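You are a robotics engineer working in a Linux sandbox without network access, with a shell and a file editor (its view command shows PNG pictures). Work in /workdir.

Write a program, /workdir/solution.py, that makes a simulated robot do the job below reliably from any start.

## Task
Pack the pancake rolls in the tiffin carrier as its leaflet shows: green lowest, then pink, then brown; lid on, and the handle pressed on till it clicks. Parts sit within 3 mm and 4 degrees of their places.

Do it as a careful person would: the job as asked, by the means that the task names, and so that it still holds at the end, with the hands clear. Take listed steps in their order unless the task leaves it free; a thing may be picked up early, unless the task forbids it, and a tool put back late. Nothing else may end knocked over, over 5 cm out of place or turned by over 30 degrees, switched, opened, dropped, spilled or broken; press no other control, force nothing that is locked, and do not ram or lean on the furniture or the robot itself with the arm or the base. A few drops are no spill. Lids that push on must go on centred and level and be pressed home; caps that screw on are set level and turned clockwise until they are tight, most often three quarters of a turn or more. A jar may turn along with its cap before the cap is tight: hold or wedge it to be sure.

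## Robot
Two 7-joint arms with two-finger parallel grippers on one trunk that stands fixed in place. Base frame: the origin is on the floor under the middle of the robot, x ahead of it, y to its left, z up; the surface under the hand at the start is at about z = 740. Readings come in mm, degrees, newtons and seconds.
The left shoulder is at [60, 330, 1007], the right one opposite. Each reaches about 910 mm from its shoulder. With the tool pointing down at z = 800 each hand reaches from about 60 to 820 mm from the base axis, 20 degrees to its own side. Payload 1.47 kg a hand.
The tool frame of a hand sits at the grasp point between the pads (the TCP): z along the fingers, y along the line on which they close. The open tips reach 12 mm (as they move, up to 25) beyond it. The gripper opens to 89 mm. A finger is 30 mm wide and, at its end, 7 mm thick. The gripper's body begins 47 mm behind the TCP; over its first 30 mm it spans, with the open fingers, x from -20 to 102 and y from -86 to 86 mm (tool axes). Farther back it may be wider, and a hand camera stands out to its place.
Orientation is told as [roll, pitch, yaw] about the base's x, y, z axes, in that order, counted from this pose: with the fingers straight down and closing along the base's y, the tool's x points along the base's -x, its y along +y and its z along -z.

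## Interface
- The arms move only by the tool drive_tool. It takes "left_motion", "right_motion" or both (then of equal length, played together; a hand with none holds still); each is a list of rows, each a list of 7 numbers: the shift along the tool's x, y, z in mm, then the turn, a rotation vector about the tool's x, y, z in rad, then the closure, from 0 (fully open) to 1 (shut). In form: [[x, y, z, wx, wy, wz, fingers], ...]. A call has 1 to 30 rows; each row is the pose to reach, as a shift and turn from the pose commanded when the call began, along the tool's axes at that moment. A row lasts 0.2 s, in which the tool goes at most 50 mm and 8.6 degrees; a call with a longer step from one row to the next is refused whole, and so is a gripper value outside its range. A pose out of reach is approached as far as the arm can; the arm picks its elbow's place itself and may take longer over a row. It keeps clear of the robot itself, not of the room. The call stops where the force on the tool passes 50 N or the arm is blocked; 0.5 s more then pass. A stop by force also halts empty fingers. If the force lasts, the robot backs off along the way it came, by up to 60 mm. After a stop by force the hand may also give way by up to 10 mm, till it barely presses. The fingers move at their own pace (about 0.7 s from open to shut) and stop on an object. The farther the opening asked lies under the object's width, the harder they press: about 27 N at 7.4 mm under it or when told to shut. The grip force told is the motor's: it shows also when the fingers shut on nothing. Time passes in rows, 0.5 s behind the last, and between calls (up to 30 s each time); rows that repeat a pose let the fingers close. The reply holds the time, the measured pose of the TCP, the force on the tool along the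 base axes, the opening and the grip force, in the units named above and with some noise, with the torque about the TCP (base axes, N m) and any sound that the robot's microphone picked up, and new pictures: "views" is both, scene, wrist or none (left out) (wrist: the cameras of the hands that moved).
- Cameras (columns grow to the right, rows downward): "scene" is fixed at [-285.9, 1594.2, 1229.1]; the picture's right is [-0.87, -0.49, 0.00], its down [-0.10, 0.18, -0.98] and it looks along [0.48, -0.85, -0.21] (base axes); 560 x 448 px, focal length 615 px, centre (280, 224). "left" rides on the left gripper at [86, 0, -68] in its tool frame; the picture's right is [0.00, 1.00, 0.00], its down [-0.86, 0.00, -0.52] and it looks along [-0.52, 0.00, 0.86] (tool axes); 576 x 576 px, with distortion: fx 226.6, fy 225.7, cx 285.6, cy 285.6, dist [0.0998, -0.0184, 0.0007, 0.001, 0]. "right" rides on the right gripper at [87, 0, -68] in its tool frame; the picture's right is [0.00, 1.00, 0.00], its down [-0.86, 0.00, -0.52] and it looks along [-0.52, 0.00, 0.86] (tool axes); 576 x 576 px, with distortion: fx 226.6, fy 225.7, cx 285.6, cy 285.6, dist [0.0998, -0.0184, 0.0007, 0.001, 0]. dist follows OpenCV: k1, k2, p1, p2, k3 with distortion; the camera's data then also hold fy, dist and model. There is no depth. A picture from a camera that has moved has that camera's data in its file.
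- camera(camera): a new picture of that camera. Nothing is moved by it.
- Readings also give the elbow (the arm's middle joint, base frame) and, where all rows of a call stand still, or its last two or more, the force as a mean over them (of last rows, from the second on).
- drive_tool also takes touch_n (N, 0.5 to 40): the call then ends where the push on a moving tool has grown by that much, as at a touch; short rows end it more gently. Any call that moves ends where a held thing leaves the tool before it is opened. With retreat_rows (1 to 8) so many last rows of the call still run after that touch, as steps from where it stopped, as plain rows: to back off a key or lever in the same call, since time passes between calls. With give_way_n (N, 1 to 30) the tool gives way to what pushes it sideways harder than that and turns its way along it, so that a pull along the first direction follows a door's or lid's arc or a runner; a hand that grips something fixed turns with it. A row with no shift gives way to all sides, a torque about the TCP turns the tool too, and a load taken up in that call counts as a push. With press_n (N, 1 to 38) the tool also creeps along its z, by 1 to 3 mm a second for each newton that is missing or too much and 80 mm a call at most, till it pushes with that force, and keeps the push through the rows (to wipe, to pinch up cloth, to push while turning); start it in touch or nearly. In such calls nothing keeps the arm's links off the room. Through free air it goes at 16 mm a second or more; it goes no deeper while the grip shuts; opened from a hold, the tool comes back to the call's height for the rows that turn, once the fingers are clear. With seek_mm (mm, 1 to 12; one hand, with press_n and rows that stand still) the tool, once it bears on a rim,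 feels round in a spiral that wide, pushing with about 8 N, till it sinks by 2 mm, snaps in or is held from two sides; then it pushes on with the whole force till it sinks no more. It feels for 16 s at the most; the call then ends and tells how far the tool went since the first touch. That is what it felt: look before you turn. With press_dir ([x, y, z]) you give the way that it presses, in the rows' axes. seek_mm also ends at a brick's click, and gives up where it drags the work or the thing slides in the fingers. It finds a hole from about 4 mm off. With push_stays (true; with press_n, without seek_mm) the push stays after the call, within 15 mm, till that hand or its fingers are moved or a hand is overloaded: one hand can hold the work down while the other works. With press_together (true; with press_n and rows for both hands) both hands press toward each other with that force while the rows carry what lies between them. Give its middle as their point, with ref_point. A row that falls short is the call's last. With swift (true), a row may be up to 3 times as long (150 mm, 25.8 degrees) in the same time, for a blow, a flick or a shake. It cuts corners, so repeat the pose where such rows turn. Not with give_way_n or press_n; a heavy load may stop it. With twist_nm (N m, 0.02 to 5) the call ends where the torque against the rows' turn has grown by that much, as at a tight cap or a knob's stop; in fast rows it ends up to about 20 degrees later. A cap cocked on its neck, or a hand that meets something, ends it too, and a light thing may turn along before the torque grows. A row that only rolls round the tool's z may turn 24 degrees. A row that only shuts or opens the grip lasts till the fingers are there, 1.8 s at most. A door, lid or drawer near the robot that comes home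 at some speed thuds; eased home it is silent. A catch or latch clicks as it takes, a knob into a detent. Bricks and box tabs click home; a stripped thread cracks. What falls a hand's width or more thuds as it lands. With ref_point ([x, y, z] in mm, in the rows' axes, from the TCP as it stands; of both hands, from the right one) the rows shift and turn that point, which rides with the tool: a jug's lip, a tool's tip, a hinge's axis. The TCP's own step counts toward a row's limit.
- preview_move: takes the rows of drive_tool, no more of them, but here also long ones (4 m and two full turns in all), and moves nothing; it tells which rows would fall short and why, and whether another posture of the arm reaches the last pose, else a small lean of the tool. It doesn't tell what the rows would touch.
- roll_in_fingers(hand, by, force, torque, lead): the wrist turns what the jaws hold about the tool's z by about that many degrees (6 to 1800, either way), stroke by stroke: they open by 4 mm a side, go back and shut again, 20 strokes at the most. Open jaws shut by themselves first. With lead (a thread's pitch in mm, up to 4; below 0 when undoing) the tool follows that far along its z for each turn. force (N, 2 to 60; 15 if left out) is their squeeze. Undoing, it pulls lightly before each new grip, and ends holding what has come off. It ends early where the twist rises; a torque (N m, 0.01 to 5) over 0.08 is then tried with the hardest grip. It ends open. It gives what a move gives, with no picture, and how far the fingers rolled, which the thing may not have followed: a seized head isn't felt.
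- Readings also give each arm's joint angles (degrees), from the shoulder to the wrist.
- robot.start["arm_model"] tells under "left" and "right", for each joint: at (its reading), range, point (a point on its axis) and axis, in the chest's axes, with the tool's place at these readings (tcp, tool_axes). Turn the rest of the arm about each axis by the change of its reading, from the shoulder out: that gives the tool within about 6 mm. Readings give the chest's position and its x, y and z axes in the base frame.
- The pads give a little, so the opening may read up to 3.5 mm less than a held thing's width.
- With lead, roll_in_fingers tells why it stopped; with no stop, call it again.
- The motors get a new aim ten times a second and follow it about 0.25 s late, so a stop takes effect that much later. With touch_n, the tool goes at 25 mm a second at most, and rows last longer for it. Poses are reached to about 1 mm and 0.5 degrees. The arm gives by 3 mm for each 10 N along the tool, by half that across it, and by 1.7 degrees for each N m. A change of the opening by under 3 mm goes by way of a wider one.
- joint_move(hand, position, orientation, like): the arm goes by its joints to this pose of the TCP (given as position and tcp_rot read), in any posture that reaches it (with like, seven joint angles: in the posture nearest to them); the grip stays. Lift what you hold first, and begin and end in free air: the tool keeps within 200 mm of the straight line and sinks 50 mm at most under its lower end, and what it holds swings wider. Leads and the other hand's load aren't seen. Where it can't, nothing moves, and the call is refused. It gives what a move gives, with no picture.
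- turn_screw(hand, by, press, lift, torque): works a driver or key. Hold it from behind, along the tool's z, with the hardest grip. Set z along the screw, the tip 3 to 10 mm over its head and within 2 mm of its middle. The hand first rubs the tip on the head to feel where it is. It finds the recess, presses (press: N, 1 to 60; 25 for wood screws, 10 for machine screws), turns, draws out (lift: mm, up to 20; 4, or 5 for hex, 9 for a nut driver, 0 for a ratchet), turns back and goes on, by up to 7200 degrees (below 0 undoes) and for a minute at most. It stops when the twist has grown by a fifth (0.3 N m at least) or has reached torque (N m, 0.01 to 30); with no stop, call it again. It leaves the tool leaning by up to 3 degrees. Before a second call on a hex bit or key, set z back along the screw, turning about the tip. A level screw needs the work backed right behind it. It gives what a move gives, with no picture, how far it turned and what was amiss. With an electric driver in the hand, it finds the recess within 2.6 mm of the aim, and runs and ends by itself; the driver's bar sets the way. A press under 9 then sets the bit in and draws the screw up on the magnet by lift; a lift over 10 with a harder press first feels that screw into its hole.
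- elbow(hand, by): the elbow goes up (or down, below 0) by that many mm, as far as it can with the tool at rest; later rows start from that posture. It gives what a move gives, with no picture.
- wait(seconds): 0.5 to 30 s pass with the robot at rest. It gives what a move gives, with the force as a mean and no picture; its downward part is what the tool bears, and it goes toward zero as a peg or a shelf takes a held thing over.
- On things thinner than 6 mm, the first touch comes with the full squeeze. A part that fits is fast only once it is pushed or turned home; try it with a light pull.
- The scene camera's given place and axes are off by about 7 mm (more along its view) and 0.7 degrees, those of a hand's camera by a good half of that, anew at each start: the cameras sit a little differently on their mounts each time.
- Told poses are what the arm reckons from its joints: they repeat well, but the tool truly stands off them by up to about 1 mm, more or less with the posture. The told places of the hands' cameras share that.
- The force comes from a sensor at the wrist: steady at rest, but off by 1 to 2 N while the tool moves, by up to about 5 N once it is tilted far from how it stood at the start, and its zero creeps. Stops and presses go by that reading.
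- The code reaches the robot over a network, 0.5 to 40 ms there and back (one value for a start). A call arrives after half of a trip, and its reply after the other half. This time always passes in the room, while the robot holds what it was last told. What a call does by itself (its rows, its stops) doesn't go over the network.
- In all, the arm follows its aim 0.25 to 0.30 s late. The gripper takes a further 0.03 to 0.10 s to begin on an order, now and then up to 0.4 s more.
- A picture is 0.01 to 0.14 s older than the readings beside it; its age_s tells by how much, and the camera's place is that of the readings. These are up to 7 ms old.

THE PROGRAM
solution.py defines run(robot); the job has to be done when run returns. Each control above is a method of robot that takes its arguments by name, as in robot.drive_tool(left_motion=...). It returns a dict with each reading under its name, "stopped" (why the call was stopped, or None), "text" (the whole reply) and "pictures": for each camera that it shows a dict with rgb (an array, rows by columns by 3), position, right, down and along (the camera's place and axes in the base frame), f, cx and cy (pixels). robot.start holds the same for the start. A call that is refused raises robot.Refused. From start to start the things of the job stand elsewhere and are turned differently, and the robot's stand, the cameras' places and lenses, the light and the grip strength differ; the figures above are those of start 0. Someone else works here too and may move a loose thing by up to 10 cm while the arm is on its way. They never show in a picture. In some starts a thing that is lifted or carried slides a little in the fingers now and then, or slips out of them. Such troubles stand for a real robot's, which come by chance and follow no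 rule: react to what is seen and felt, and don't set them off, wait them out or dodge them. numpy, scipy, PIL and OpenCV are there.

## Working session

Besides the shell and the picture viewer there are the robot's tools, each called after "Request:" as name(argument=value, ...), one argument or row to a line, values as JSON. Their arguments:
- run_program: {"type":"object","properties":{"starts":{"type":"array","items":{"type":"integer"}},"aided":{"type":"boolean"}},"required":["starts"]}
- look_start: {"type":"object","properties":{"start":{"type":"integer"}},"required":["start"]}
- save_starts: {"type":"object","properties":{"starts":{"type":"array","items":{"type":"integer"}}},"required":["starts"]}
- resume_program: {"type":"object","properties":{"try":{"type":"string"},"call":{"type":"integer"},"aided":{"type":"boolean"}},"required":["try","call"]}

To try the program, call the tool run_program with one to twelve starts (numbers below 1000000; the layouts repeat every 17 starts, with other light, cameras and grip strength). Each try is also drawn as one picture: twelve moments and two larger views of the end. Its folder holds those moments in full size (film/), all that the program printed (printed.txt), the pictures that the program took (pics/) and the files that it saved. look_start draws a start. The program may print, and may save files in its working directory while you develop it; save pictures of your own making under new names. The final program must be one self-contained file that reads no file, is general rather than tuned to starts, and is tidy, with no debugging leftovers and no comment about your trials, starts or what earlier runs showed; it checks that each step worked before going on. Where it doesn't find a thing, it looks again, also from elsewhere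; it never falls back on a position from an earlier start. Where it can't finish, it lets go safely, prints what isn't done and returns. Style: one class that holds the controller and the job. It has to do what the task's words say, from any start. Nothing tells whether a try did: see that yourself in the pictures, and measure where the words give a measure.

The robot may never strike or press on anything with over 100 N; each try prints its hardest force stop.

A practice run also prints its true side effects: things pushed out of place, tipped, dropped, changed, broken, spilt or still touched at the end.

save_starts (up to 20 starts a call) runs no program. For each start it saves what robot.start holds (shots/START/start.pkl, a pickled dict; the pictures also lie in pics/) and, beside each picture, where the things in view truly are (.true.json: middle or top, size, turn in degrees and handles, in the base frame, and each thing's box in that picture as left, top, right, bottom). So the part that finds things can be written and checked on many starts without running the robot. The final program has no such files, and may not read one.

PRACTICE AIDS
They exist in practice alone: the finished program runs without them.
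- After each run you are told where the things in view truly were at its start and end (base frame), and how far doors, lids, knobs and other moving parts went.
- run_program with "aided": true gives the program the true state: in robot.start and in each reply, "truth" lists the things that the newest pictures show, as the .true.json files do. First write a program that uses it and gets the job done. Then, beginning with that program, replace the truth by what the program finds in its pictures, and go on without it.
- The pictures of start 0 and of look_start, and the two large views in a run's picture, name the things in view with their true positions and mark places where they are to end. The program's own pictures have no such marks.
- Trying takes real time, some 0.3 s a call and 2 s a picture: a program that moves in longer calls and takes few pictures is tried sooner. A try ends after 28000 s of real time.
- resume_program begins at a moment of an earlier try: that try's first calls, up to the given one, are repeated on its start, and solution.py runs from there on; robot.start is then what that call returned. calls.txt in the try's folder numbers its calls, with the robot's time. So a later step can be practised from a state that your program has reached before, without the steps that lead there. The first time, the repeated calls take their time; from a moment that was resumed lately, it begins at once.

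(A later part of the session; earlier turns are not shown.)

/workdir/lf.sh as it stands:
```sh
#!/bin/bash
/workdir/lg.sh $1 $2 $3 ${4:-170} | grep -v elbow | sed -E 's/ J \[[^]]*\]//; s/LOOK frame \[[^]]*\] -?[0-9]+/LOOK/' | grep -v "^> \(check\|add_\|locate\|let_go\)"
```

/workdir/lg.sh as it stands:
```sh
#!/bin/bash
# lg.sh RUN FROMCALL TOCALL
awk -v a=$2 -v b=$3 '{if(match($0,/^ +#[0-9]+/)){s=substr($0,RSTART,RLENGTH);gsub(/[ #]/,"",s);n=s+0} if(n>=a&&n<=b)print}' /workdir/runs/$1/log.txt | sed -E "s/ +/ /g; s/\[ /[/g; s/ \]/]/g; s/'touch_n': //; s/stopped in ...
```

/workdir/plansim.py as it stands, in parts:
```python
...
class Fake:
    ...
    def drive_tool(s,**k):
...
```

Request:
resume_program(
  try="016_start26",
  call=107,
)

```text
start 26: the program ran to its end; ended at 309 s after 122 calls; force stops 0; side effects: rantang green1 is still touched; picture: runs/020_start26/film.png
truly, at the start (base frame, mm): carrier frame middle [680.0, 54.0, 830.0], turned -19.0 degrees; enamel tin middle [543.0, 280.0, 766.0], turned -135.0 degrees; green pancake roll middle [505.0, -298.0, 756.0], turned -97.0 degrees; green pancake roll middle [382.0, -154.0, 752.0], turned 89.0 degrees; green pancake roll middle [645.0, -207.0, 756.0], turned 154.0 degrees; enamel tin middle [543.0, 460.0, 766.0], turned -135.0 degrees; pink pancake roll middle [518.0, -163.0, 756.0], turned -2.0 degrees; pink pancake roll middle [351.0, -252.0, 752.0], turned -120.0 degrees; pink pancake roll middle [579.0, -467.0, 752.0], turned 44.0 degrees; enamel tin middle [717.0, 280.0, 766.0], turned -135.0 degrees; brown pancake roll middle [423.0, -68.0, 752.0], turned -17.0 degrees; brown pancake roll middle [578.0, -320.0, 756.0], turned 111.0 degrees; brown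 pancake roll middle [697.0, -311.0, 756.0], turned -156.0 degrees; enamel lid middle [717.0, 460.0, 762.0], turned -90.0 degrees; carrier handle middle [730.0, -171.0, 778.0], turned -93.0 degrees; white parts tray middle [618.0, -220.0, 746.0], turned -90.0 degrees
truly, at the end (base frame, mm): carrier frame middle [680.0, 54.0, 830.0], turned -19.0 degrees; enamel tin middle [679.0, 55.0, 767.0], turned 161.0 degrees; green pancake roll middle [505.0, -298.0, 756.0], turned -97.0 degrees; green pancake roll middle [382.0, -152.0, 752.0], turned 88.0 degrees; green pancake roll middle [645.0, -207.0, 756.0], turned 154.0 degrees; enamel tin middle [543.0, 460.0, 766.0], turned -135.0 degrees; pink pancake roll middle [518.0, -163.0, 756.0], turned -2.0 degrees; pink pancake roll middle [351.0, -252.0, 752.0], turned -120.0 degrees; pink pancake roll middle [579.0, -467.0, 752.0], turned 44.0 degrees; enamel tin middle [717.0, 280.0, 766.0], turned -135.0 degrees; brown pancake roll middle [423.0, -68.0, 752.0], turned -17.0 degrees; brown pancake roll middle [578.0, -320.0, 756.0], turned 111.0 degrees; brown pancake roll middle [697.0, -311.0, 756.0], turned -156.0 degrees; enamel lid middle [717.0, 460.0, 762.0], turned -90.0 degrees; carrier handle middle [730.0, -171.0, 778.0], turned -93.0 degrees; white parts tray middle [618.0, -220.0, 746.0], turned -90.0 degrees
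['stopped', 'text', 'every row is in reach', 'pictures'] ['stopped', 'text', 'taken', 'pictures']
35.6/0.0(1.0) 25.6/4.8(0.7) 25.9/1.4(1.0) 25.9/0.7(1.0) 25.9/0.9(0.8)
35.6/0.0(1.1) 28.8/0.2(1.3) 25.9/0.5(1.0) 25.9/0.6(1.0) 25.9/0.4(0.7L)
36.0/0.1(1.1) 25.9/0.4(1.3) 25.9/0.4(1.0) 25.9/0.5(1.0) 25.9/0.4(0.8)
36.0/0.1(1.1) 25.2/0.9(0.7) 25.2/0.1(1.0) 25.2/0.6(1.1) 25.2/0.6(0.7)
36.4/0.1(1.1) 25.6/1.1(1.3) 25.6/1.0(1.0) 25.6/0.3(1.0) 25.6/0.1(0.7)
35.6/0.1(1.2) 25.9/0.6(0.7) 25.6/0.7(1.0) 25.6/0.3(1.0) 25.6/0.8(0.8)
35.6/0.0(1.1) 25.9/0.2(1.3) 25.9/0.4(1.0) 25.9/0.5(1.0) 25.9/0.7(0.8)
36.0/0.0(1.1) 25.9/0.5(0.7) 25.9/0.9(1.0) 26.3/1.3(1.1) 25.9/0.6(0.7)
36.0/0.1(1.1) 25.6/0.6(1.3) 25.6/0.9(1.0) 25.6/0.5(1.0) 25.6/0.9(0.8)
36.4/0.1(1.1) 25.6/0.5(0.7) 25.6/0.4(1.0) 25.6/0.6(1.0) 25.6/0.5(0.8)
35.6/0.0(1.1) 25.6/0.3(1.3) 25.6/0.5(1.0) 25.6/0.3(1.0) 25.6/0.0(0.7)
35.6/0.1(1.2) 25.9/0.1(1.2) 25.9/0.1(1.1) 25.9/0.3(1.0) 25.9/0.2(0.7)
35.6/0.1(1.1) 25.9/0.4(1.3) 25.9/0.2(1.0) 25.9/0.2(1.0) 25.9/0.1(0.8)
36.0/0.1(1.1) 25.9/1.0(1.3) 25.9/0.2(1.0) 25.9/0.4(1.0) 25.9/0.0(0.7)
36.0/0.1(1.2) 25.2/0.9(1.2) 25.2/0.9(1.0) 25.2/0.7(1.0) 25.2/0.7(0.8)
36.4/0.0(1.1) 25.6/0.9(1.3) 25.6/0.5(1.0) 25.6/0.5(1.0) 25.6/0.2(0.7)
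35.6/0.1(1.2) 25.6/0.5(1.2) 25.6/0.6(1.1) 25.6/0.3(1.0) 25.6/0.1(0.7)
35.6/0.0(1.1) 25.9/0.1(1.3) 25.9/0.3(1.0) 25.9/0.4(1.0) 25.9/0.4(0.8)
35.6/0.2(1.1) 25.9/0.7(1.3) 25.9/0.4(1.0) 25.9/0.9(1.0) 25.9/0.1(0.7)
36.0/0.1(1.2) 25.9/0.0(0.7) 25.9/0.1(1.0) 25.9/0.3(1.1) 25.9/0.3(0.7)
36.0/0.1(1.1) 25.2/0.9(1.3) 25.2/0.4(1.0) 25.2/0.5(1.0) 25.2/0.6(0.7)
36.4/0.0(1.2) 25.6/0.7(0.7) 25.6/0.3(1.0) 25.6/0.0(1.1) 25.6/0.8(0.7)
35.6/0.0(1.1) 25.6/0.1(1.3) 25.6/0.3(1.0) 25.6/0.4(1.0) 25.6/0.1(0.7)
35.6/0.0(1.2) 25.9/0.1(0.7) 25.9/0.3(1.0) 25.9/0.4(1.0) 25.9/0.1(0.8)
```

```bash
cd /workdir && cat > solution.py <<'E'
import numpy as np, time
def run(robot):
    h='right'; S={'t':robot.start['time']}; rng=np.random.default_rng(1)
    def go(w,dy=0,wz=0):
        d=robot.drive_tool(**{h+'_motion':[[0,0,0,0,0,0,1-w/89],[0,dy,0,0,0,wz,1-w/89]]})
        dt=d['time']-S['t']; S['t']=d['time']
        return [d[h+'_grip_width'],d[h+'_grip_force'],round(dt,1),bool(d['stopped'])]
    R=[]; y=a=0
    for i in range(200):
        y2,a2=rng.uniform(-1.2,1.2),rng.uniform(-.025,.025)
        go(36,y2-y,a2-a); y,a=y2,a2
        R.append(go(25.6)+go(22.5))
        if R[-1][7] or R[-1][5]>5 or R[-1][4]<22: print(i,R[-1])
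    R=np.array(R,float); np.set_printoptions(precision=2,suppress=True,linewidth=200)
    for k in range(0,200,40): print(R[k:k+40].mean(0))
    print('max',R.max(0),'min',R.min(0)); print('L1',np.flatnonzero(R[:,3]),'slow2',np.flatnonzero(R[:,6]>1.35))
E
```

```text
(no output)
```

Request:
resume_program(
  try="016_start26",
  call=107,
)

```text
start 26: the program ran to its end; ended at 871 s after 600 calls; force stops 0; side effects: rantang green1 broken; rantang green1 is still touched; picture: runs/021_start26/film.png
truly, at the start (base frame, mm): carrier frame middle [680.0, 54.0, 830.0], turned -19.0 degrees; enamel tin middle [543.0, 280.0, 766.0], turned -135.0 degrees; green pancake roll middle [505.0, -298.0, 756.0], turned -97.0 degrees; green pancake roll middle [382.0, -154.0, 752.0], turned 89.0 degrees; green pancake roll middle [645.0, -207.0, 756.0], turned 154.0 degrees; enamel tin middle [543.0, 460.0, 766.0], turned -135.0 degrees; pink pancake roll middle [518.0, -163.0, 756.0], turned -2.0 degrees; pink pancake roll middle [351.0, -252.0, 752.0], turned -120.0 degrees; pink pancake roll middle [579.0, -467.0, 752.0], turned 44.0 degrees; enamel tin middle [717.0, 280.0, 766.0], turned -135.0 degrees; brown pancake roll middle [423.0, -68.0, 752.0], turned -17.0 degrees; brown pancake roll middle [578.0, -320.0, 756.0], turned 111.0 degrees; brown pancake roll middle [697.0, -311.0, 756.0], turned -156.0 degrees; enamel lid middle [717.0, 460.0, 762.0], turned -90.0 degrees; carrier handle middle [730.0, -171.0, 778.0], turned -93.0 degrees; white parts tray middle [618.0, -220.0, 746.0], turned -90.0 degrees
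truly, at the end (base frame, mm): carrier frame middle [680.0, 54.0, 830.0], turned -19.0 degrees; enamel tin middle [679.0, 55.0, 767.0], turned 161.0 degrees; green pancake roll middle [505.0, -298.0, 756.0], turned -97.0 degrees; green pancake roll middle [382.0, -141.0, 752.0], turned 88.0 degrees; green pancake roll middle [645.0, -207.0, 756.0], turned 154.0 degrees; enamel tin middle [543.0, 460.0, 766.0], turned -135.0 degrees; pink pancake roll middle [518.0, -163.0, 756.0], turned -2.0 degrees; pink pancake roll middle [351.0, -252.0, 752.0], turned -120.0 degrees; pink pancake roll middle [579.0, -467.0, 752.0], turned 44.0 degrees; enamel tin middle [717.0, 280.0, 766.0], turned -135.0 degrees; brown pancake roll middle [423.0, -68.0, 752.0], turned -17.0 degrees; brown pancake roll middle [578.0, -320.0, 756.0], turned 111.0 degrees; brown pancake roll middle [697.0, -311.0, 756.0], turned -156.0 degrees; enamel lid middle [717.0, 460.0, 762.0], turned -90.0 degrees; carrier handle middle [730.0, -171.0, 778.0], turned -93.0 degrees; white parts tray middle [618.0, -220.0, 746.0], turned -90.0 degrees
11 [25.9, 1.0, 1.1, False, 22.7, 2.0, 1.8, True]
17 [25.9, 0.1, 1.1, False, 22.7, 0.9, 1.7, True]
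26 [25.6, 0.0, 1.1, False, 22.3, 1.2, 1.8, True]
51 [25.9, 0.1, 1.1, False, 22.7, 0.1, 1.7, True]
111 [25.6, 0.0, 1.2, False, 24.8, 1.0, 1.6, True]
[25.68  0.16  1.18  0.03 22.78  1.21  1.17  0.07]
[25.55  0.06  1.13  0.   22.68  0.53  1.15  0.03]
[25.59  0.06  1.15  0.   22.73  0.55  1.09  0.03]
[25.59  0.07  1.13  0.   22.67  0.48  1.09  0.  ]
[25.53  0.07  1.14  0.   22.65  0.5   1.12  0.  ]
max [25.9  1.   2.   1.  24.8  2.8  1.8  1. ] min [25.2  0.   1.1  0.  22.3  0.   0.9  0. ]
L1 [0] slow2 [ 11  15  17  19  21  26  27  29  32  34  36  38  40  41  44  46  48  49  50  51  55  58  62  65  67  71  76  77  80  84  89  91  92  96  98 103 106 111 116 129 131 138 141 143 147 150 152 154 156
 159 163 167 169 172 174 177 180 183 185 187 190 193 195 199]
```

```bash
cd /workdir && ./lf.sh 016_start26 155 173 200 | grep -v "sup 0.[012]"; for d in runs/016_start* runs/014_start* runs/013_start*; do echo -n "$d "; for h in l r; do grep -E "drive $h .* w [0-9]\.[0-9] " $d/log.txt | sed -E 's/.* w ([0-9.]+) ([0-9.]+) .*/\2/' | awk -v h=$h '{s+=$1;n++}END{if(n)printf "%s %.1f (%d) ",h,s/n,n}'; done; echo; done
```

```text
 #155 t283 r 7 {3} [507.6 -275.1 833.2] [-0.3 19.1 83.5] F [-1.3 -0.1 0.2] w 36.4 0.0 
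 #156 LOOK gr(-42.4,0.2,761|-1,0) gr(41.1,0.4,761|0,0) ti(-1.3,0.6,767|0,0)
 fit green [156] sup 0.71 [505.9 -296.9 755.7] -96.7 moved 0.7 0.4 err [0.9 1.1 -0.3] yaw 0.3 tilt 0.0/0
 fit green [156] sup 0.71 [505.9 -296.9 755.7] -96.7 moved 0.7 0.4 err [0.9 1.1 -0.3] yaw 0.3 tilt 0.0/0
 #157 t287 r 14 {3} [506.2 -293.1 777.4] [0 19.4 83.1] F [-1.2 -0.5 0.1] w 36.4 0.0 
 #158 t288 r 2 [506.7 -293.5 777.2] [0.3 19.2 83.2] F [-1.6 -0.4 0.4] w 24.5 0.1 
 #159 t289 r 2 [506.7 -293.5 777.2] [0.3 19.2 83.2] F [-1.3 -0.4 0.1] w 35.3 0.0 
 #160 t290 r 3 [507 -275.4 833.2] [-0.4 19.2 83.4] F [-1.6 -0.5 0.1] w 35.3 0.1 
> search green 
 #161 t292 r 7 [513.2 -238.2 987.4] [-0.4 19.2 83.5] F [-1.3 -0.5 0.2] w 35.3 0.2 
 #162 LOOK gr(-42.4,0.2,761|-1,0) gr(41.1,0.4,761|0,0) ti(-1.3,0.6,767|0,0)
 fit green [162] sup 0.85 [499.6 -240 755.9] -95.8 moved 0.4 5.8 err [0.6 0 -0.1] yaw 1.2 tilt 0.0/0
 #163 t295 r 5 [507.2 -121.7 967.5] [-0.4 19.3 83.4] F [-1.4 -0.1 0.3] w 35.3 0.2 
 #164 LOOK gr(-42.4,0.2,761|-1,0) gr(41.1,0.4,761|0,0) ti(-1.3,0.6,767|0,0)
 fit green [162, 164] sup 0.85 [499.3 -239.6 754.4] -96.8 moved 1.6 1.3 
!! pick_up RuntimeError('the fingers missed the green')
 #165 t298 r 12 [623.9 73.1 969] [-0.3 20.1 161.7] F [-0.5 -0.3 0.4] w 35.3 0.0 
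 #166 LOOK gr(-42.4,0.2,761|-1,0) gr(41.1,0.4,761|0,0) ti(-1.3,0.6,767|0,0)
 fit tin [166] sup 0.79 [678.9 55.4 744.9] -19.5 moved 0.2 0.1 err [-0 0.4 0.4] yaw -0.5 tilt 0.0/0
 fit frame [166] sup 0.81 [679.6 54.8 739.5] -19.2 moved 0.0 0.1 err [-0.4 0.8 -0.5] yaw -0.2 tilt 0.0/0
 fit green [166] sup 0.97 [640 68.7 761.2] -109.8 moved 0.5 0.2 err [0 0.7 0.2] yaw 0.2 tilt 0.0/0
 misfit green 0.32 [-41.1 -0.4 16.2]
 fit green [166] sup 0.78 [718.9 41.6 760.8] 70.8 moved 0.2 0.1 err [-0.1 0.6 -0.2] yaw -0.2 tilt 0.0/0
 misfit green 0.13 [42.3 0.3 15.9]
> pick_up green right [499.8 -235.9 776.9 -96.8 0 19]
 #167 t302 r 12 [502.1 -216.7 958.8] [0.1 19.1 83.6] F [-1.2 -0.3 0.2] w 35.3 0.1 
 #168 t308 r 7 {3} [502.5 -216.1 834.6] [0.2 19.2 83.1] F [-1.3 -0.5 0] w 35.3 0.1 
 #169 LOOK gr(-42.4,0.2,761|-1,0) gr(41.1,0.4,761|0,0) ti(-1.3,0.6,767|0,0)
 fit green [169] sup 0.64 [499.6 -238.9 755.9] -96.8 moved 0.7 0.0 err [0.6 1.1 -0.1] yaw 0.2 tilt 0.0/0
 fit green [169] sup 0.64 [499.6 -239 755.9] -96.9 moved 0.7 0.1 err [0.6 1 -0.1] yaw 0.1 tilt 0.0/0
 #170 t312 r 15 {3} [499.9 -234.8 776.3] [-0.2 18.8 83] F [-1.3 -0.7 0.1] w 35.3 0.0 
 #171 t313 r 2 [499.8 -234.8 776.4] [-0.1 18.8 83] F [-1.8 -0.6 0.3] w 24.8 1.5 
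 #172 t314 r 6 [499.9 -235.7 826.7] [-0.1 18.8 83] F [-1.4 -0.4 -0.4] w 24.8 1.1 
> lay_roll 0 
 #173 LOOK gr(-42.4,0.2,761|-1,0) gr(41.1,0.4,761|0,0) ti(-1.3,0.6,767|0,0)
 fit green [173] sup 0.47 [499.4 -239.3 804.1] -97.0 moved 1.7 3.8 err [0.4 1.7 -1.9] yaw 0.0 tilt 3.6/4
 fit green [173] sup 0.34 [499.5 -239.2 805.6] -97.0 moved 0.3 0.2 err [0.5 1.8 -0.4] yaw 0.0 tilt 0.4/4
runs/016_start14 l 21.4 (31) 
runs/016_start15 l 27.3 (18) 
runs/016_start2 l 27.3 (33) 
runs/016_start26 l 27.2 (27) 
runs/016_start3 l 19.3 (13) 
runs/016_start5 l 27.3 (28) 
runs/016_start6 l 27.3 (30) 
runs/016_start8 l 27.4 (33) 
runs/014_start0 l 26.3 (22) 
runs/014_start12 l 27.2 (8) 
runs/014_start2 l 27.4 (10) 
runs/014_start4 l 19.3 (29) 
runs/014_start5 l 27.3 (32) 
runs/014_start9 l 24.3 (24) 
runs/013_start0 l 26.4 (22) 
runs/013_start1 l 27.3 (17) 
runs/013_start10 l 27.3 (8) 
runs/013_start13 l 21.4 (20) 
runs/013_start3 l 22.3 (18) 
```

```bash
cd /workdir && cat > gs3.py <<'E'
import glob,re,sys,numpy as np
A=[]
for d in sorted(sum((glob.glob(f'runs/{a}') for a in sys.argv[1:]),[])):
    L=open(d+'/log.txt').read().splitlines()
    prev={'l':89,'r':89}; cur=None; fz=0
    for l in L:
        m=re.match(r' +#(\d+) t\d+ (\w+) (\w) (\d+) (\{.*\})? *\[([^]]*)\] \[([^]]*)\] F \[([^]]*)\] w (\S+) (\S+) J \[[^]]*\](.*)',l)
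        if not m: continue
        n,k,h,rows,w,f=int(m[1]),m[2],m[3],int(m[4]),float(m[9]),float(m[10])
        if 33<prev[h]<38 and 22<w<27 and rows==2: cur=[n,'left the' in m[11],[],[],m[7].split()]
        if cur and w<27: cur[2].append(w); cur[3].append(f)
        elif cur:
            if len(cur[2])>3: A.append((np.mean(cur[2]),np.mean(cur[3]),np.std(cur[3]),min(cur[3]),len(cur[2]),cur[1],float(cur[4][0]),float(cur[4][1]),d[5:],cur[0]))
            cur=None
        prev[h]=w
A.sort(key=lambda a:a[0]+a[1]/.9)
for a in A[:22]+A[-6:]: print('W %.1f w %.1f F %.2f sd %.2f min %.1f n %d L %d lean %d tilt %d %s %d'%(a[0]+a[1]/.9,*a))
X=np.array([a[:8] for a in A],float); W=X[:,0]+X[:,1]/.9
for n,s in (('L',X[:,5]>0),('noL',X[:,5]==0),('lean',(X[:,5]==0)&(abs(X[:,6])>10)),('straight',(X[:,5]==0)&(abs(X[:,6])<10))): print(n,s.sum(),np.percentile(W[s],[0,10,50,90,100]).round(1))
s=(X[:,5]==0)&(X[:,3]>.3); print(np.polyfit(X[s,0],X[s,1],1))
E
python gs3.py '01[346]_start*'
```

```text
W 23.9 w 23.7 F 0.12 sd 0.34 min 0.0 n 18 L 0 lean -18 tilt 23 014_start5 135
W 24.1 w 23.8 F 0.33 sd 0.40 min 0.0 n 15 L 0 lean 0 tilt 10 016_start15 355
W 24.4 w 24.3 F 0.12 sd 0.26 min 0.0 n 13 L 0 lean 15 tilt 24 014_start9 251
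W 24.4 w 23.8 F 0.58 sd 1.06 min 0.0 n 5 L 0 lean 18 tilt 23 013_start3 129
W 24.5 w 24.3 F 0.18 sd 0.38 min 0.0 n 10 L 0 lean 18 tilt 24 014_start9 277
W 24.6 w 24.0 F 0.57 sd 0.30 min 0.1 n 6 L 0 lean 17 tilt 29 016_start15 430
W 24.9 w 24.8 F 0.08 sd 0.13 min 0.0 n 18 L 0 lean 0 tilt 18 016_start6 508
W 25.4 w 24.4 F 0.94 sd 0.33 min 0.4 n 7 L 1 lean 0 tilt 10 013_start1 188
W 25.6 w 24.9 F 0.64 sd 0.28 min 0.1 n 9 L 1 lean -16 tilt 24 016_start26 108
W 25.6 w 24.8 F 0.76 sd 0.37 min 0.3 n 9 L 1 lean -15 tilt 24 014_start4 226
W 25.6 w 24.5 F 1.00 sd 0.31 min 0.3 n 9 L 1 lean 15 tilt 18 016_start26 272
W 25.6 w 24.8 F 0.76 sd 0.32 min 0.3 n 11 L 1 lean 16 tilt 18 016_start26 374
W 25.8 w 24.9 F 0.81 sd 0.33 min 0.2 n 12 L 1 lean -19 tilt 23 016_start14 112
W 25.8 w 24.7 F 1.03 sd 0.23 min 0.5 n 8 L 1 lean 0 tilt 10 014_start0 160
W 25.9 w 24.9 F 0.90 sd 0.28 min 0.4 n 8 L 1 lean 16 tilt 24 016_start5 224
W 25.9 w 23.9 F 1.79 sd 0.31 min 1.4 n 9 L 0 lean -17 tilt 30 016_start5 132
W 26.0 w 25.0 F 0.91 sd 0.26 min 0.6 n 12 L 1 lean -16 tilt 24 016_start8 211
W 26.1 w 24.3 F 1.58 sd 0.23 min 1.2 n 8 L 0 lean 0 tilt 9 016_start8 150
W 26.1 w 24.5 F 1.46 sd 0.37 min 0.9 n 7 L 0 lean 15 tilt 18 016_start5 298
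W 26.1 w 24.5 F 1.43 sd 0.36 min 0.8 n 6 L 0 lean 11 tilt 24 014_start4 247
W 26.1 w 24.8 F 1.18 sd 0.29 min 1.0 n 6 L 0 lean 15 tilt 23 014_start5 113
W 26.2 w 24.5 F 1.47 sd 0.37 min 0.8 n 14 L 0 lean 16 tilt 24 016_start6 242
W 27.2 w 25.2 F 1.82 sd 0.33 min 1.5 n 11 L 0 lean -18 tilt 24 013_start13 105
W 27.2 w 24.4 F 2.55 sd 0.27 min 2.2 n 6 L 0 lean 19 tilt 29 013_start10 132
W 27.3 w 25.0 F 2.03 sd 0.24 min 1.9 n 7 L 0 lean -18 tilt 23 013_start0 107
W 27.3 w 24.9 F 2.13 sd 0.26 min 1.9 n 7 L 0 lean 20 tilt 29 013_start1 145
W 27.3 w 25.4 F 1.70 sd 0.31 min 1.2 n 7 L 0 lean 18 tilt 23 014_start9 299
W 27.5 w 25.0 F 2.21 sd 0.18 min 2.0 n 8 L 0 lean 18 tilt 23 013_start0 129
L 15 [25.4 25.6 25.8 26.4 27.1]
noL 96 [23.9 26.1 26.5 27.  27.5]
lean 68 [23.9 26.1 26.5 27.1 27.5]
straight 28 [24.1 26.1 26.6 26.8 27. ]
[-0.5901274  16.27824242]
```

```bash
cd /workdir && cat > solution.py <<'E'
import numpy as np, time
def run(robot):
    h='right'; S={'t':robot.start['time']}; rng=np.random.default_rng(1)
    def go(w,dy=0,wz=0):
        d=robot.drive_tool(**{h+'_motion':[[0,0,0,0,0,0,1-w/89],[0,dy,0,0,0,wz,1-w/89]]})
        dt=d['time']-S['t']; S['t']=d['time']
        return [d[h+'_grip_width'],d[h+'_grip_force'],round(dt,1),bool(d['stopped'])]
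    R=[]; y=a=0
    for i in range(120):
        y2,a2=rng.uniform(-1.2,1.2),rng.uniform(-.025,.025)
        go(36,y2-y,a2-a); y,a=y2,a2
        R.append(go(25.1)+go(25.1))
        if R[-1][3] or R[-1][1]>3: print(i,R[-1])
    R=np.array(R,float); np.set_printoptions(precision=2,suppress=True,linewidth=200)
    for k in range(0,120,15): print(R[k:k+15].mean(0))
    print('max',R.max(0),'min',R.min(0)); print(np.percentile(R[:,[1,5]].mean(1),[0,5,25,50,75,100]))
E
```

```text
(no output)
```

Request:
resume_program(
  try="016_start26",
  call=107,
)

```text
start 26: the program ran to its end; ended at 578 s after 360 calls; force stops 0; side effects: rantang green1 is still touched; picture: runs/022_start26/film.png
truly, at the start (base frame, mm): carrier frame middle [680.0, 54.0, 830.0], turned -19.0 degrees; enamel tin middle [543.0, 280.0, 766.0], turned -135.0 degrees; green pancake roll middle [505.0, -298.0, 756.0], turned -97.0 degrees; green pancake roll middle [382.0, -154.0, 752.0], turned 89.0 degrees; green pancake roll middle [645.0, -207.0, 756.0], turned 154.0 degrees; enamel tin middle [543.0, 460.0, 766.0], turned -135.0 degrees; pink pancake roll middle [518.0, -163.0, 756.0], turned -2.0 degrees; pink pancake roll middle [351.0, -252.0, 752.0], turned -120.0 degrees; pink pancake roll middle [579.0, -467.0, 752.0], turned 44.0 degrees; enamel tin middle [717.0, 280.0, 766.0], turned -135.0 degrees; brown pancake roll middle [423.0, -68.0, 752.0], turned -17.0 degrees; brown pancake roll middle [578.0, -320.0, 756.0], turned 111.0 degrees; brown pancake roll middle [697.0, -311.0, 756.0], turned -156.0 degrees; enamel lid middle [717.0, 460.0, 762.0], turned -90.0 degrees; carrier handle middle [730.0, -171.0, 778.0], turned -93.0 degrees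; white parts tray middle [618.0, -220.0, 746.0], turned -90.0 degrees
truly, at the end (base frame, mm): carrier frame middle [680.0, 54.0, 830.0], turned -19.0 degrees; enamel tin middle [679.0, 55.0, 767.0], turned 161.0 degrees; green pancake roll middle [505.0, -298.0, 756.0], turned -97.0 degrees; green pancake roll middle [384.0, -141.0, 752.0], turned 90.0 degrees; green pancake roll middle [645.0, -207.0, 756.0], turned 154.0 degrees; enamel tin middle [543.0, 460.0, 766.0], turned -135.0 degrees; pink pancake roll middle [518.0, -163.0, 756.0], turned -2.0 degrees; pink pancake roll middle [351.0, -252.0, 752.0], turned -120.0 degrees; pink pancake roll middle [579.0, -467.0, 752.0], turned 44.0 degrees; enamel tin middle [717.0, 280.0, 766.0], turned -135.0 degrees; brown pancake roll middle [423.0, -68.0, 752.0], turned -17.0 degrees; brown pancake roll middle [578.0, -320.0, 756.0], turned 111.0 degrees; brown pancake roll middle [697.0, -311.0, 756.0], turned -156.0 degrees; enamel lid middle [717.0, 460.0, 762.0], turned -90.0 degrees; carrier handle middle [730.0, -171.0, 778.0], turned -93.0 degrees; white parts tray middle [618.0, -220.0, 746.0], turned -90.0 degrees
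108 [25.2, 0.2, 1.7, True, 25.6, 0.9, 0.9, False]
[25.24  0.67  1.17  0.   25.24  0.77  0.97  0.07]
[25.31  0.47  1.17  0.   25.31  0.57  0.93  0.  ]
[25.21  0.54  1.17  0.   25.27  0.65  0.93  0.  ]
[25.3   0.45  1.13  0.   25.35  0.54  0.96  0.  ]
[25.15  0.46  1.16  0.   25.21  0.56  0.93  0.  ]
[25.31  0.45  1.15  0.   25.36  0.53  0.92  0.  ]
[25.21  0.57  1.16  0.   25.26  0.5   0.95  0.  ]
[25.28  0.46  1.17  0.07 25.35  0.57  0.93  0.  ]
max [25.9  2.2  1.7  1.  25.9  1.9  1.4  1. ] min [23.8  0.   1.1  0.  23.8  0.   0.9  0. ]
[0.1  0.2  0.35 0.5  0.7  1.95]
```

```bash
cd /workdir && cat > solution.py <<'E'
import numpy as np, time
from scipy.spatial.transform import Rotation as Rot
def run(robot):
    h='right'; rng=np.random.default_rng(1)
    R=Rot.from_euler('xyz',robot.start[h+'_tcp_rot'],degrees=True).as_matrix()@np.diag([-1,1,-1.])
    def go(w,*ps,**k):
        d=robot.drive_tool(**{h+'_motion':[[*map(float,R.T@np.array(p,float)),0,0,0,1-w/89] for p in ps]},**k)
        return d
    O=(0,0,0)
    for i in range(24):
        w=(25.1,25.5,25.9,26.2)[i%4]
        go(36,O,O); f0=go(36,O,O,O,O,O)[h+'_ft_force'][2]
        D=[go(w,O,O),go(w,O),go(w,O)]
        D.append(go(w,(0,0,12),(0,0,22),(0,0,22)))
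        D.append(go(w,(0,0,35),(0,0,70),(0,0,105),(-35,0,105),(-70,0,105),(-35,35,105),(0,0,105),(0,0,70),(0,0,35),(0,0,0),(0,0,0)))
        D.append(go(w,O,O,O,O,O,views='wrist'))
        p=np.array(D[-1][h+'_position'])
        t=min(D[-1]['truth'],key=lambda t:np.linalg.norm(t['centre']-p))
        print(w,'w %.1f F %.2f'%(np.mean([d[h+'_grip_width'] for d in D]),np.mean([d[h+'_grip_force'] for d in D])),'weight %.1f'%(f0-D[-1][h+'_ft_force'][2]),(t['centre']-p).round(),t['tilt'],'L'*any(d['stopped'] for d in D))
        go(w,(0,0,-10),(0,0,-18),(0,0,-22),(0,0,-22))
E
```

```text
(no output)
```

Request:
resume_program(
  try="016_start26",
  call=107,
  aided=true,
)

```text
start 26: the program ran to its end; ended at 476 s after 216 calls; force stops 0; side effects: none; picture: runs/023_start26/film.png
truly, at the start (base frame, mm): carrier frame middle [680.0, 54.0, 830.0], turned -19.0 degrees; enamel tin middle [543.0, 280.0, 766.0], turned -135.0 degrees; green pancake roll middle [505.0, -298.0, 756.0], turned -97.0 degrees; green pancake roll middle [382.0, -154.0, 752.0], turned 89.0 degrees; green pancake roll middle [645.0, -207.0, 756.0], turned 154.0 degrees; enamel tin middle [543.0, 460.0, 766.0], turned -135.0 degrees; pink pancake roll middle [518.0, -163.0, 756.0], turned -2.0 degrees; pink pancake roll middle [351.0, -252.0, 752.0], turned -120.0 degrees; pink pancake roll middle [579.0, -467.0, 752.0], turned 44.0 degrees; enamel tin middle [717.0, 280.0, 766.0], turned -135.0 degrees; brown pancake roll middle [423.0, -68.0, 752.0], turned -17.0 degrees; brown pancake roll middle [578.0, -320.0, 756.0], turned 111.0 degrees; brown pancake roll middle [697.0, -311.0, 756.0], turned -156.0 degrees; enamel lid middle [717.0, 460.0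, 762.0], turned -90.0 degrees; carrier handle middle [730.0, -171.0, 778.0], turned -93.0 degrees; white parts tray middle [618.0, -220.0, 746.0], turned -90.0 degrees
truly, at the end (base frame, mm): carrier frame middle [680.0, 54.0, 830.0], turned -19.0 degrees; enamel tin middle [679.0, 55.0, 767.0], turned 161.0 degrees; green pancake roll middle [505.0, -298.0, 756.0], turned -97.0 degrees; green pancake roll middle [403.0, -155.0, 752.0], turned 88.0 degrees; green pancake roll middle [645.0, -207.0, 756.0], turned 154.0 degrees; enamel tin middle [543.0, 460.0, 766.0], turned -135.0 degrees; pink pancake roll middle [518.0, -163.0, 756.0], turned -2.0 degrees; pink pancake roll middle [351.0, -252.0, 752.0], turned -120.0 degrees; pink pancake roll middle [579.0, -467.0, 752.0], turned 44.0 degrees; enamel tin middle [717.0, 280.0, 766.0], turned -135.0 degrees; brown pancake roll middle [423.0, -68.0, 752.0], turned -17.0 degrees; brown pancake roll middle [578.0, -320.0, 756.0], turned 111.0 degrees; brown pancake roll middle [697.0, -311.0, 756.0], turned -156.0 degrees; enamel lid middle [717.0, 460.0, 762.0], turned -90.0 degrees; carrier handle middle [730.0, -171.0, 778.0], turned -93.0 degrees; red parts tray middle [630.0, 370.0, 746.0], turned -90.0 degrees
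25.1 w 25.2 F 1.17 weight 0.6 [ -6.   3. -22.] 1 
25.5 w 25.6 F 1.13 weight 0.5 [ -7.   3. -27.] 6 
25.9 w 25.9 F 0.88 weight 0.3 [ -6.   3. -26.] 5 L
26.2 w 25.6 F 0.07 weight 0.5 [  38.   -4. -188.] 180 L
25.1 w 24.8 F 0.07 weight -0.2 [  40.  -10. -243.] 180 L
25.5 w 25.6 F 0.02 weight 0.3 [  59.  -16. -347.] 180 L
25.9 w 25.6 F 0.03 weight 0.0 [ 120.  -23. -450.] 180 L
26.2 w 25.6 F 0.07 weight 0.1 [ 121.  -23. -451.] 180 
25.1 w 24.8 F 0.07 weight 0.1 [ 121.  -24. -451.] 180 
25.5 w 25.6 F 0.08 weight 0.3 [ 120.  -24. -451.] 180 
25.9 w 25.6 F 0.07 weight -0.1 [ 120.  -24. -450.] 180 
26.2 w 25.6 F 0.07 weight 0.0 [ 120.  -24. -450.] 180 
25.1 w 24.8 F 0.08 weight -0.1 [ 121.  -24. -451.] 180 
25.5 w 25.6 F 0.07 weight -0.1 [ 120.  -24. -451.] 180 
25.9 w 25.6 F 0.03 weight 0.2 [ 121.  -24. -450.] 180 
26.2 w 25.6 F 0.03 weight 0.3 [ 121.  -23. -451.] 180 
25.1 w 24.8 F 0.08 weight 0.3 [ 120.  -24. -451.] 180 
25.5 w 25.6 F 0.08 weight -0.2 [ 121.  -24. -451.] 180 
25.9 w 25.6 F 0.10 weight 0.1 [ 120.  -23. -450.] 180 
26.2 w 25.6 F 0.10 weight -0.3 [ 120.  -24. -451.] 180 
25.1 w 24.8 F 0.05 weight 0.3 [ 121.  -23. -451.] 180 
25.5 w 25.6 F 0.07 weight 0.1 [ 120.  -23. -450.] 180 
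25.9 w 25.6 F 0.02 weight -0.1 [ 120.  -24. -451.] 180 
26.2 w 25.6 F 0.08 weight 0.0 [ 120.  -24. -450.] 180
```

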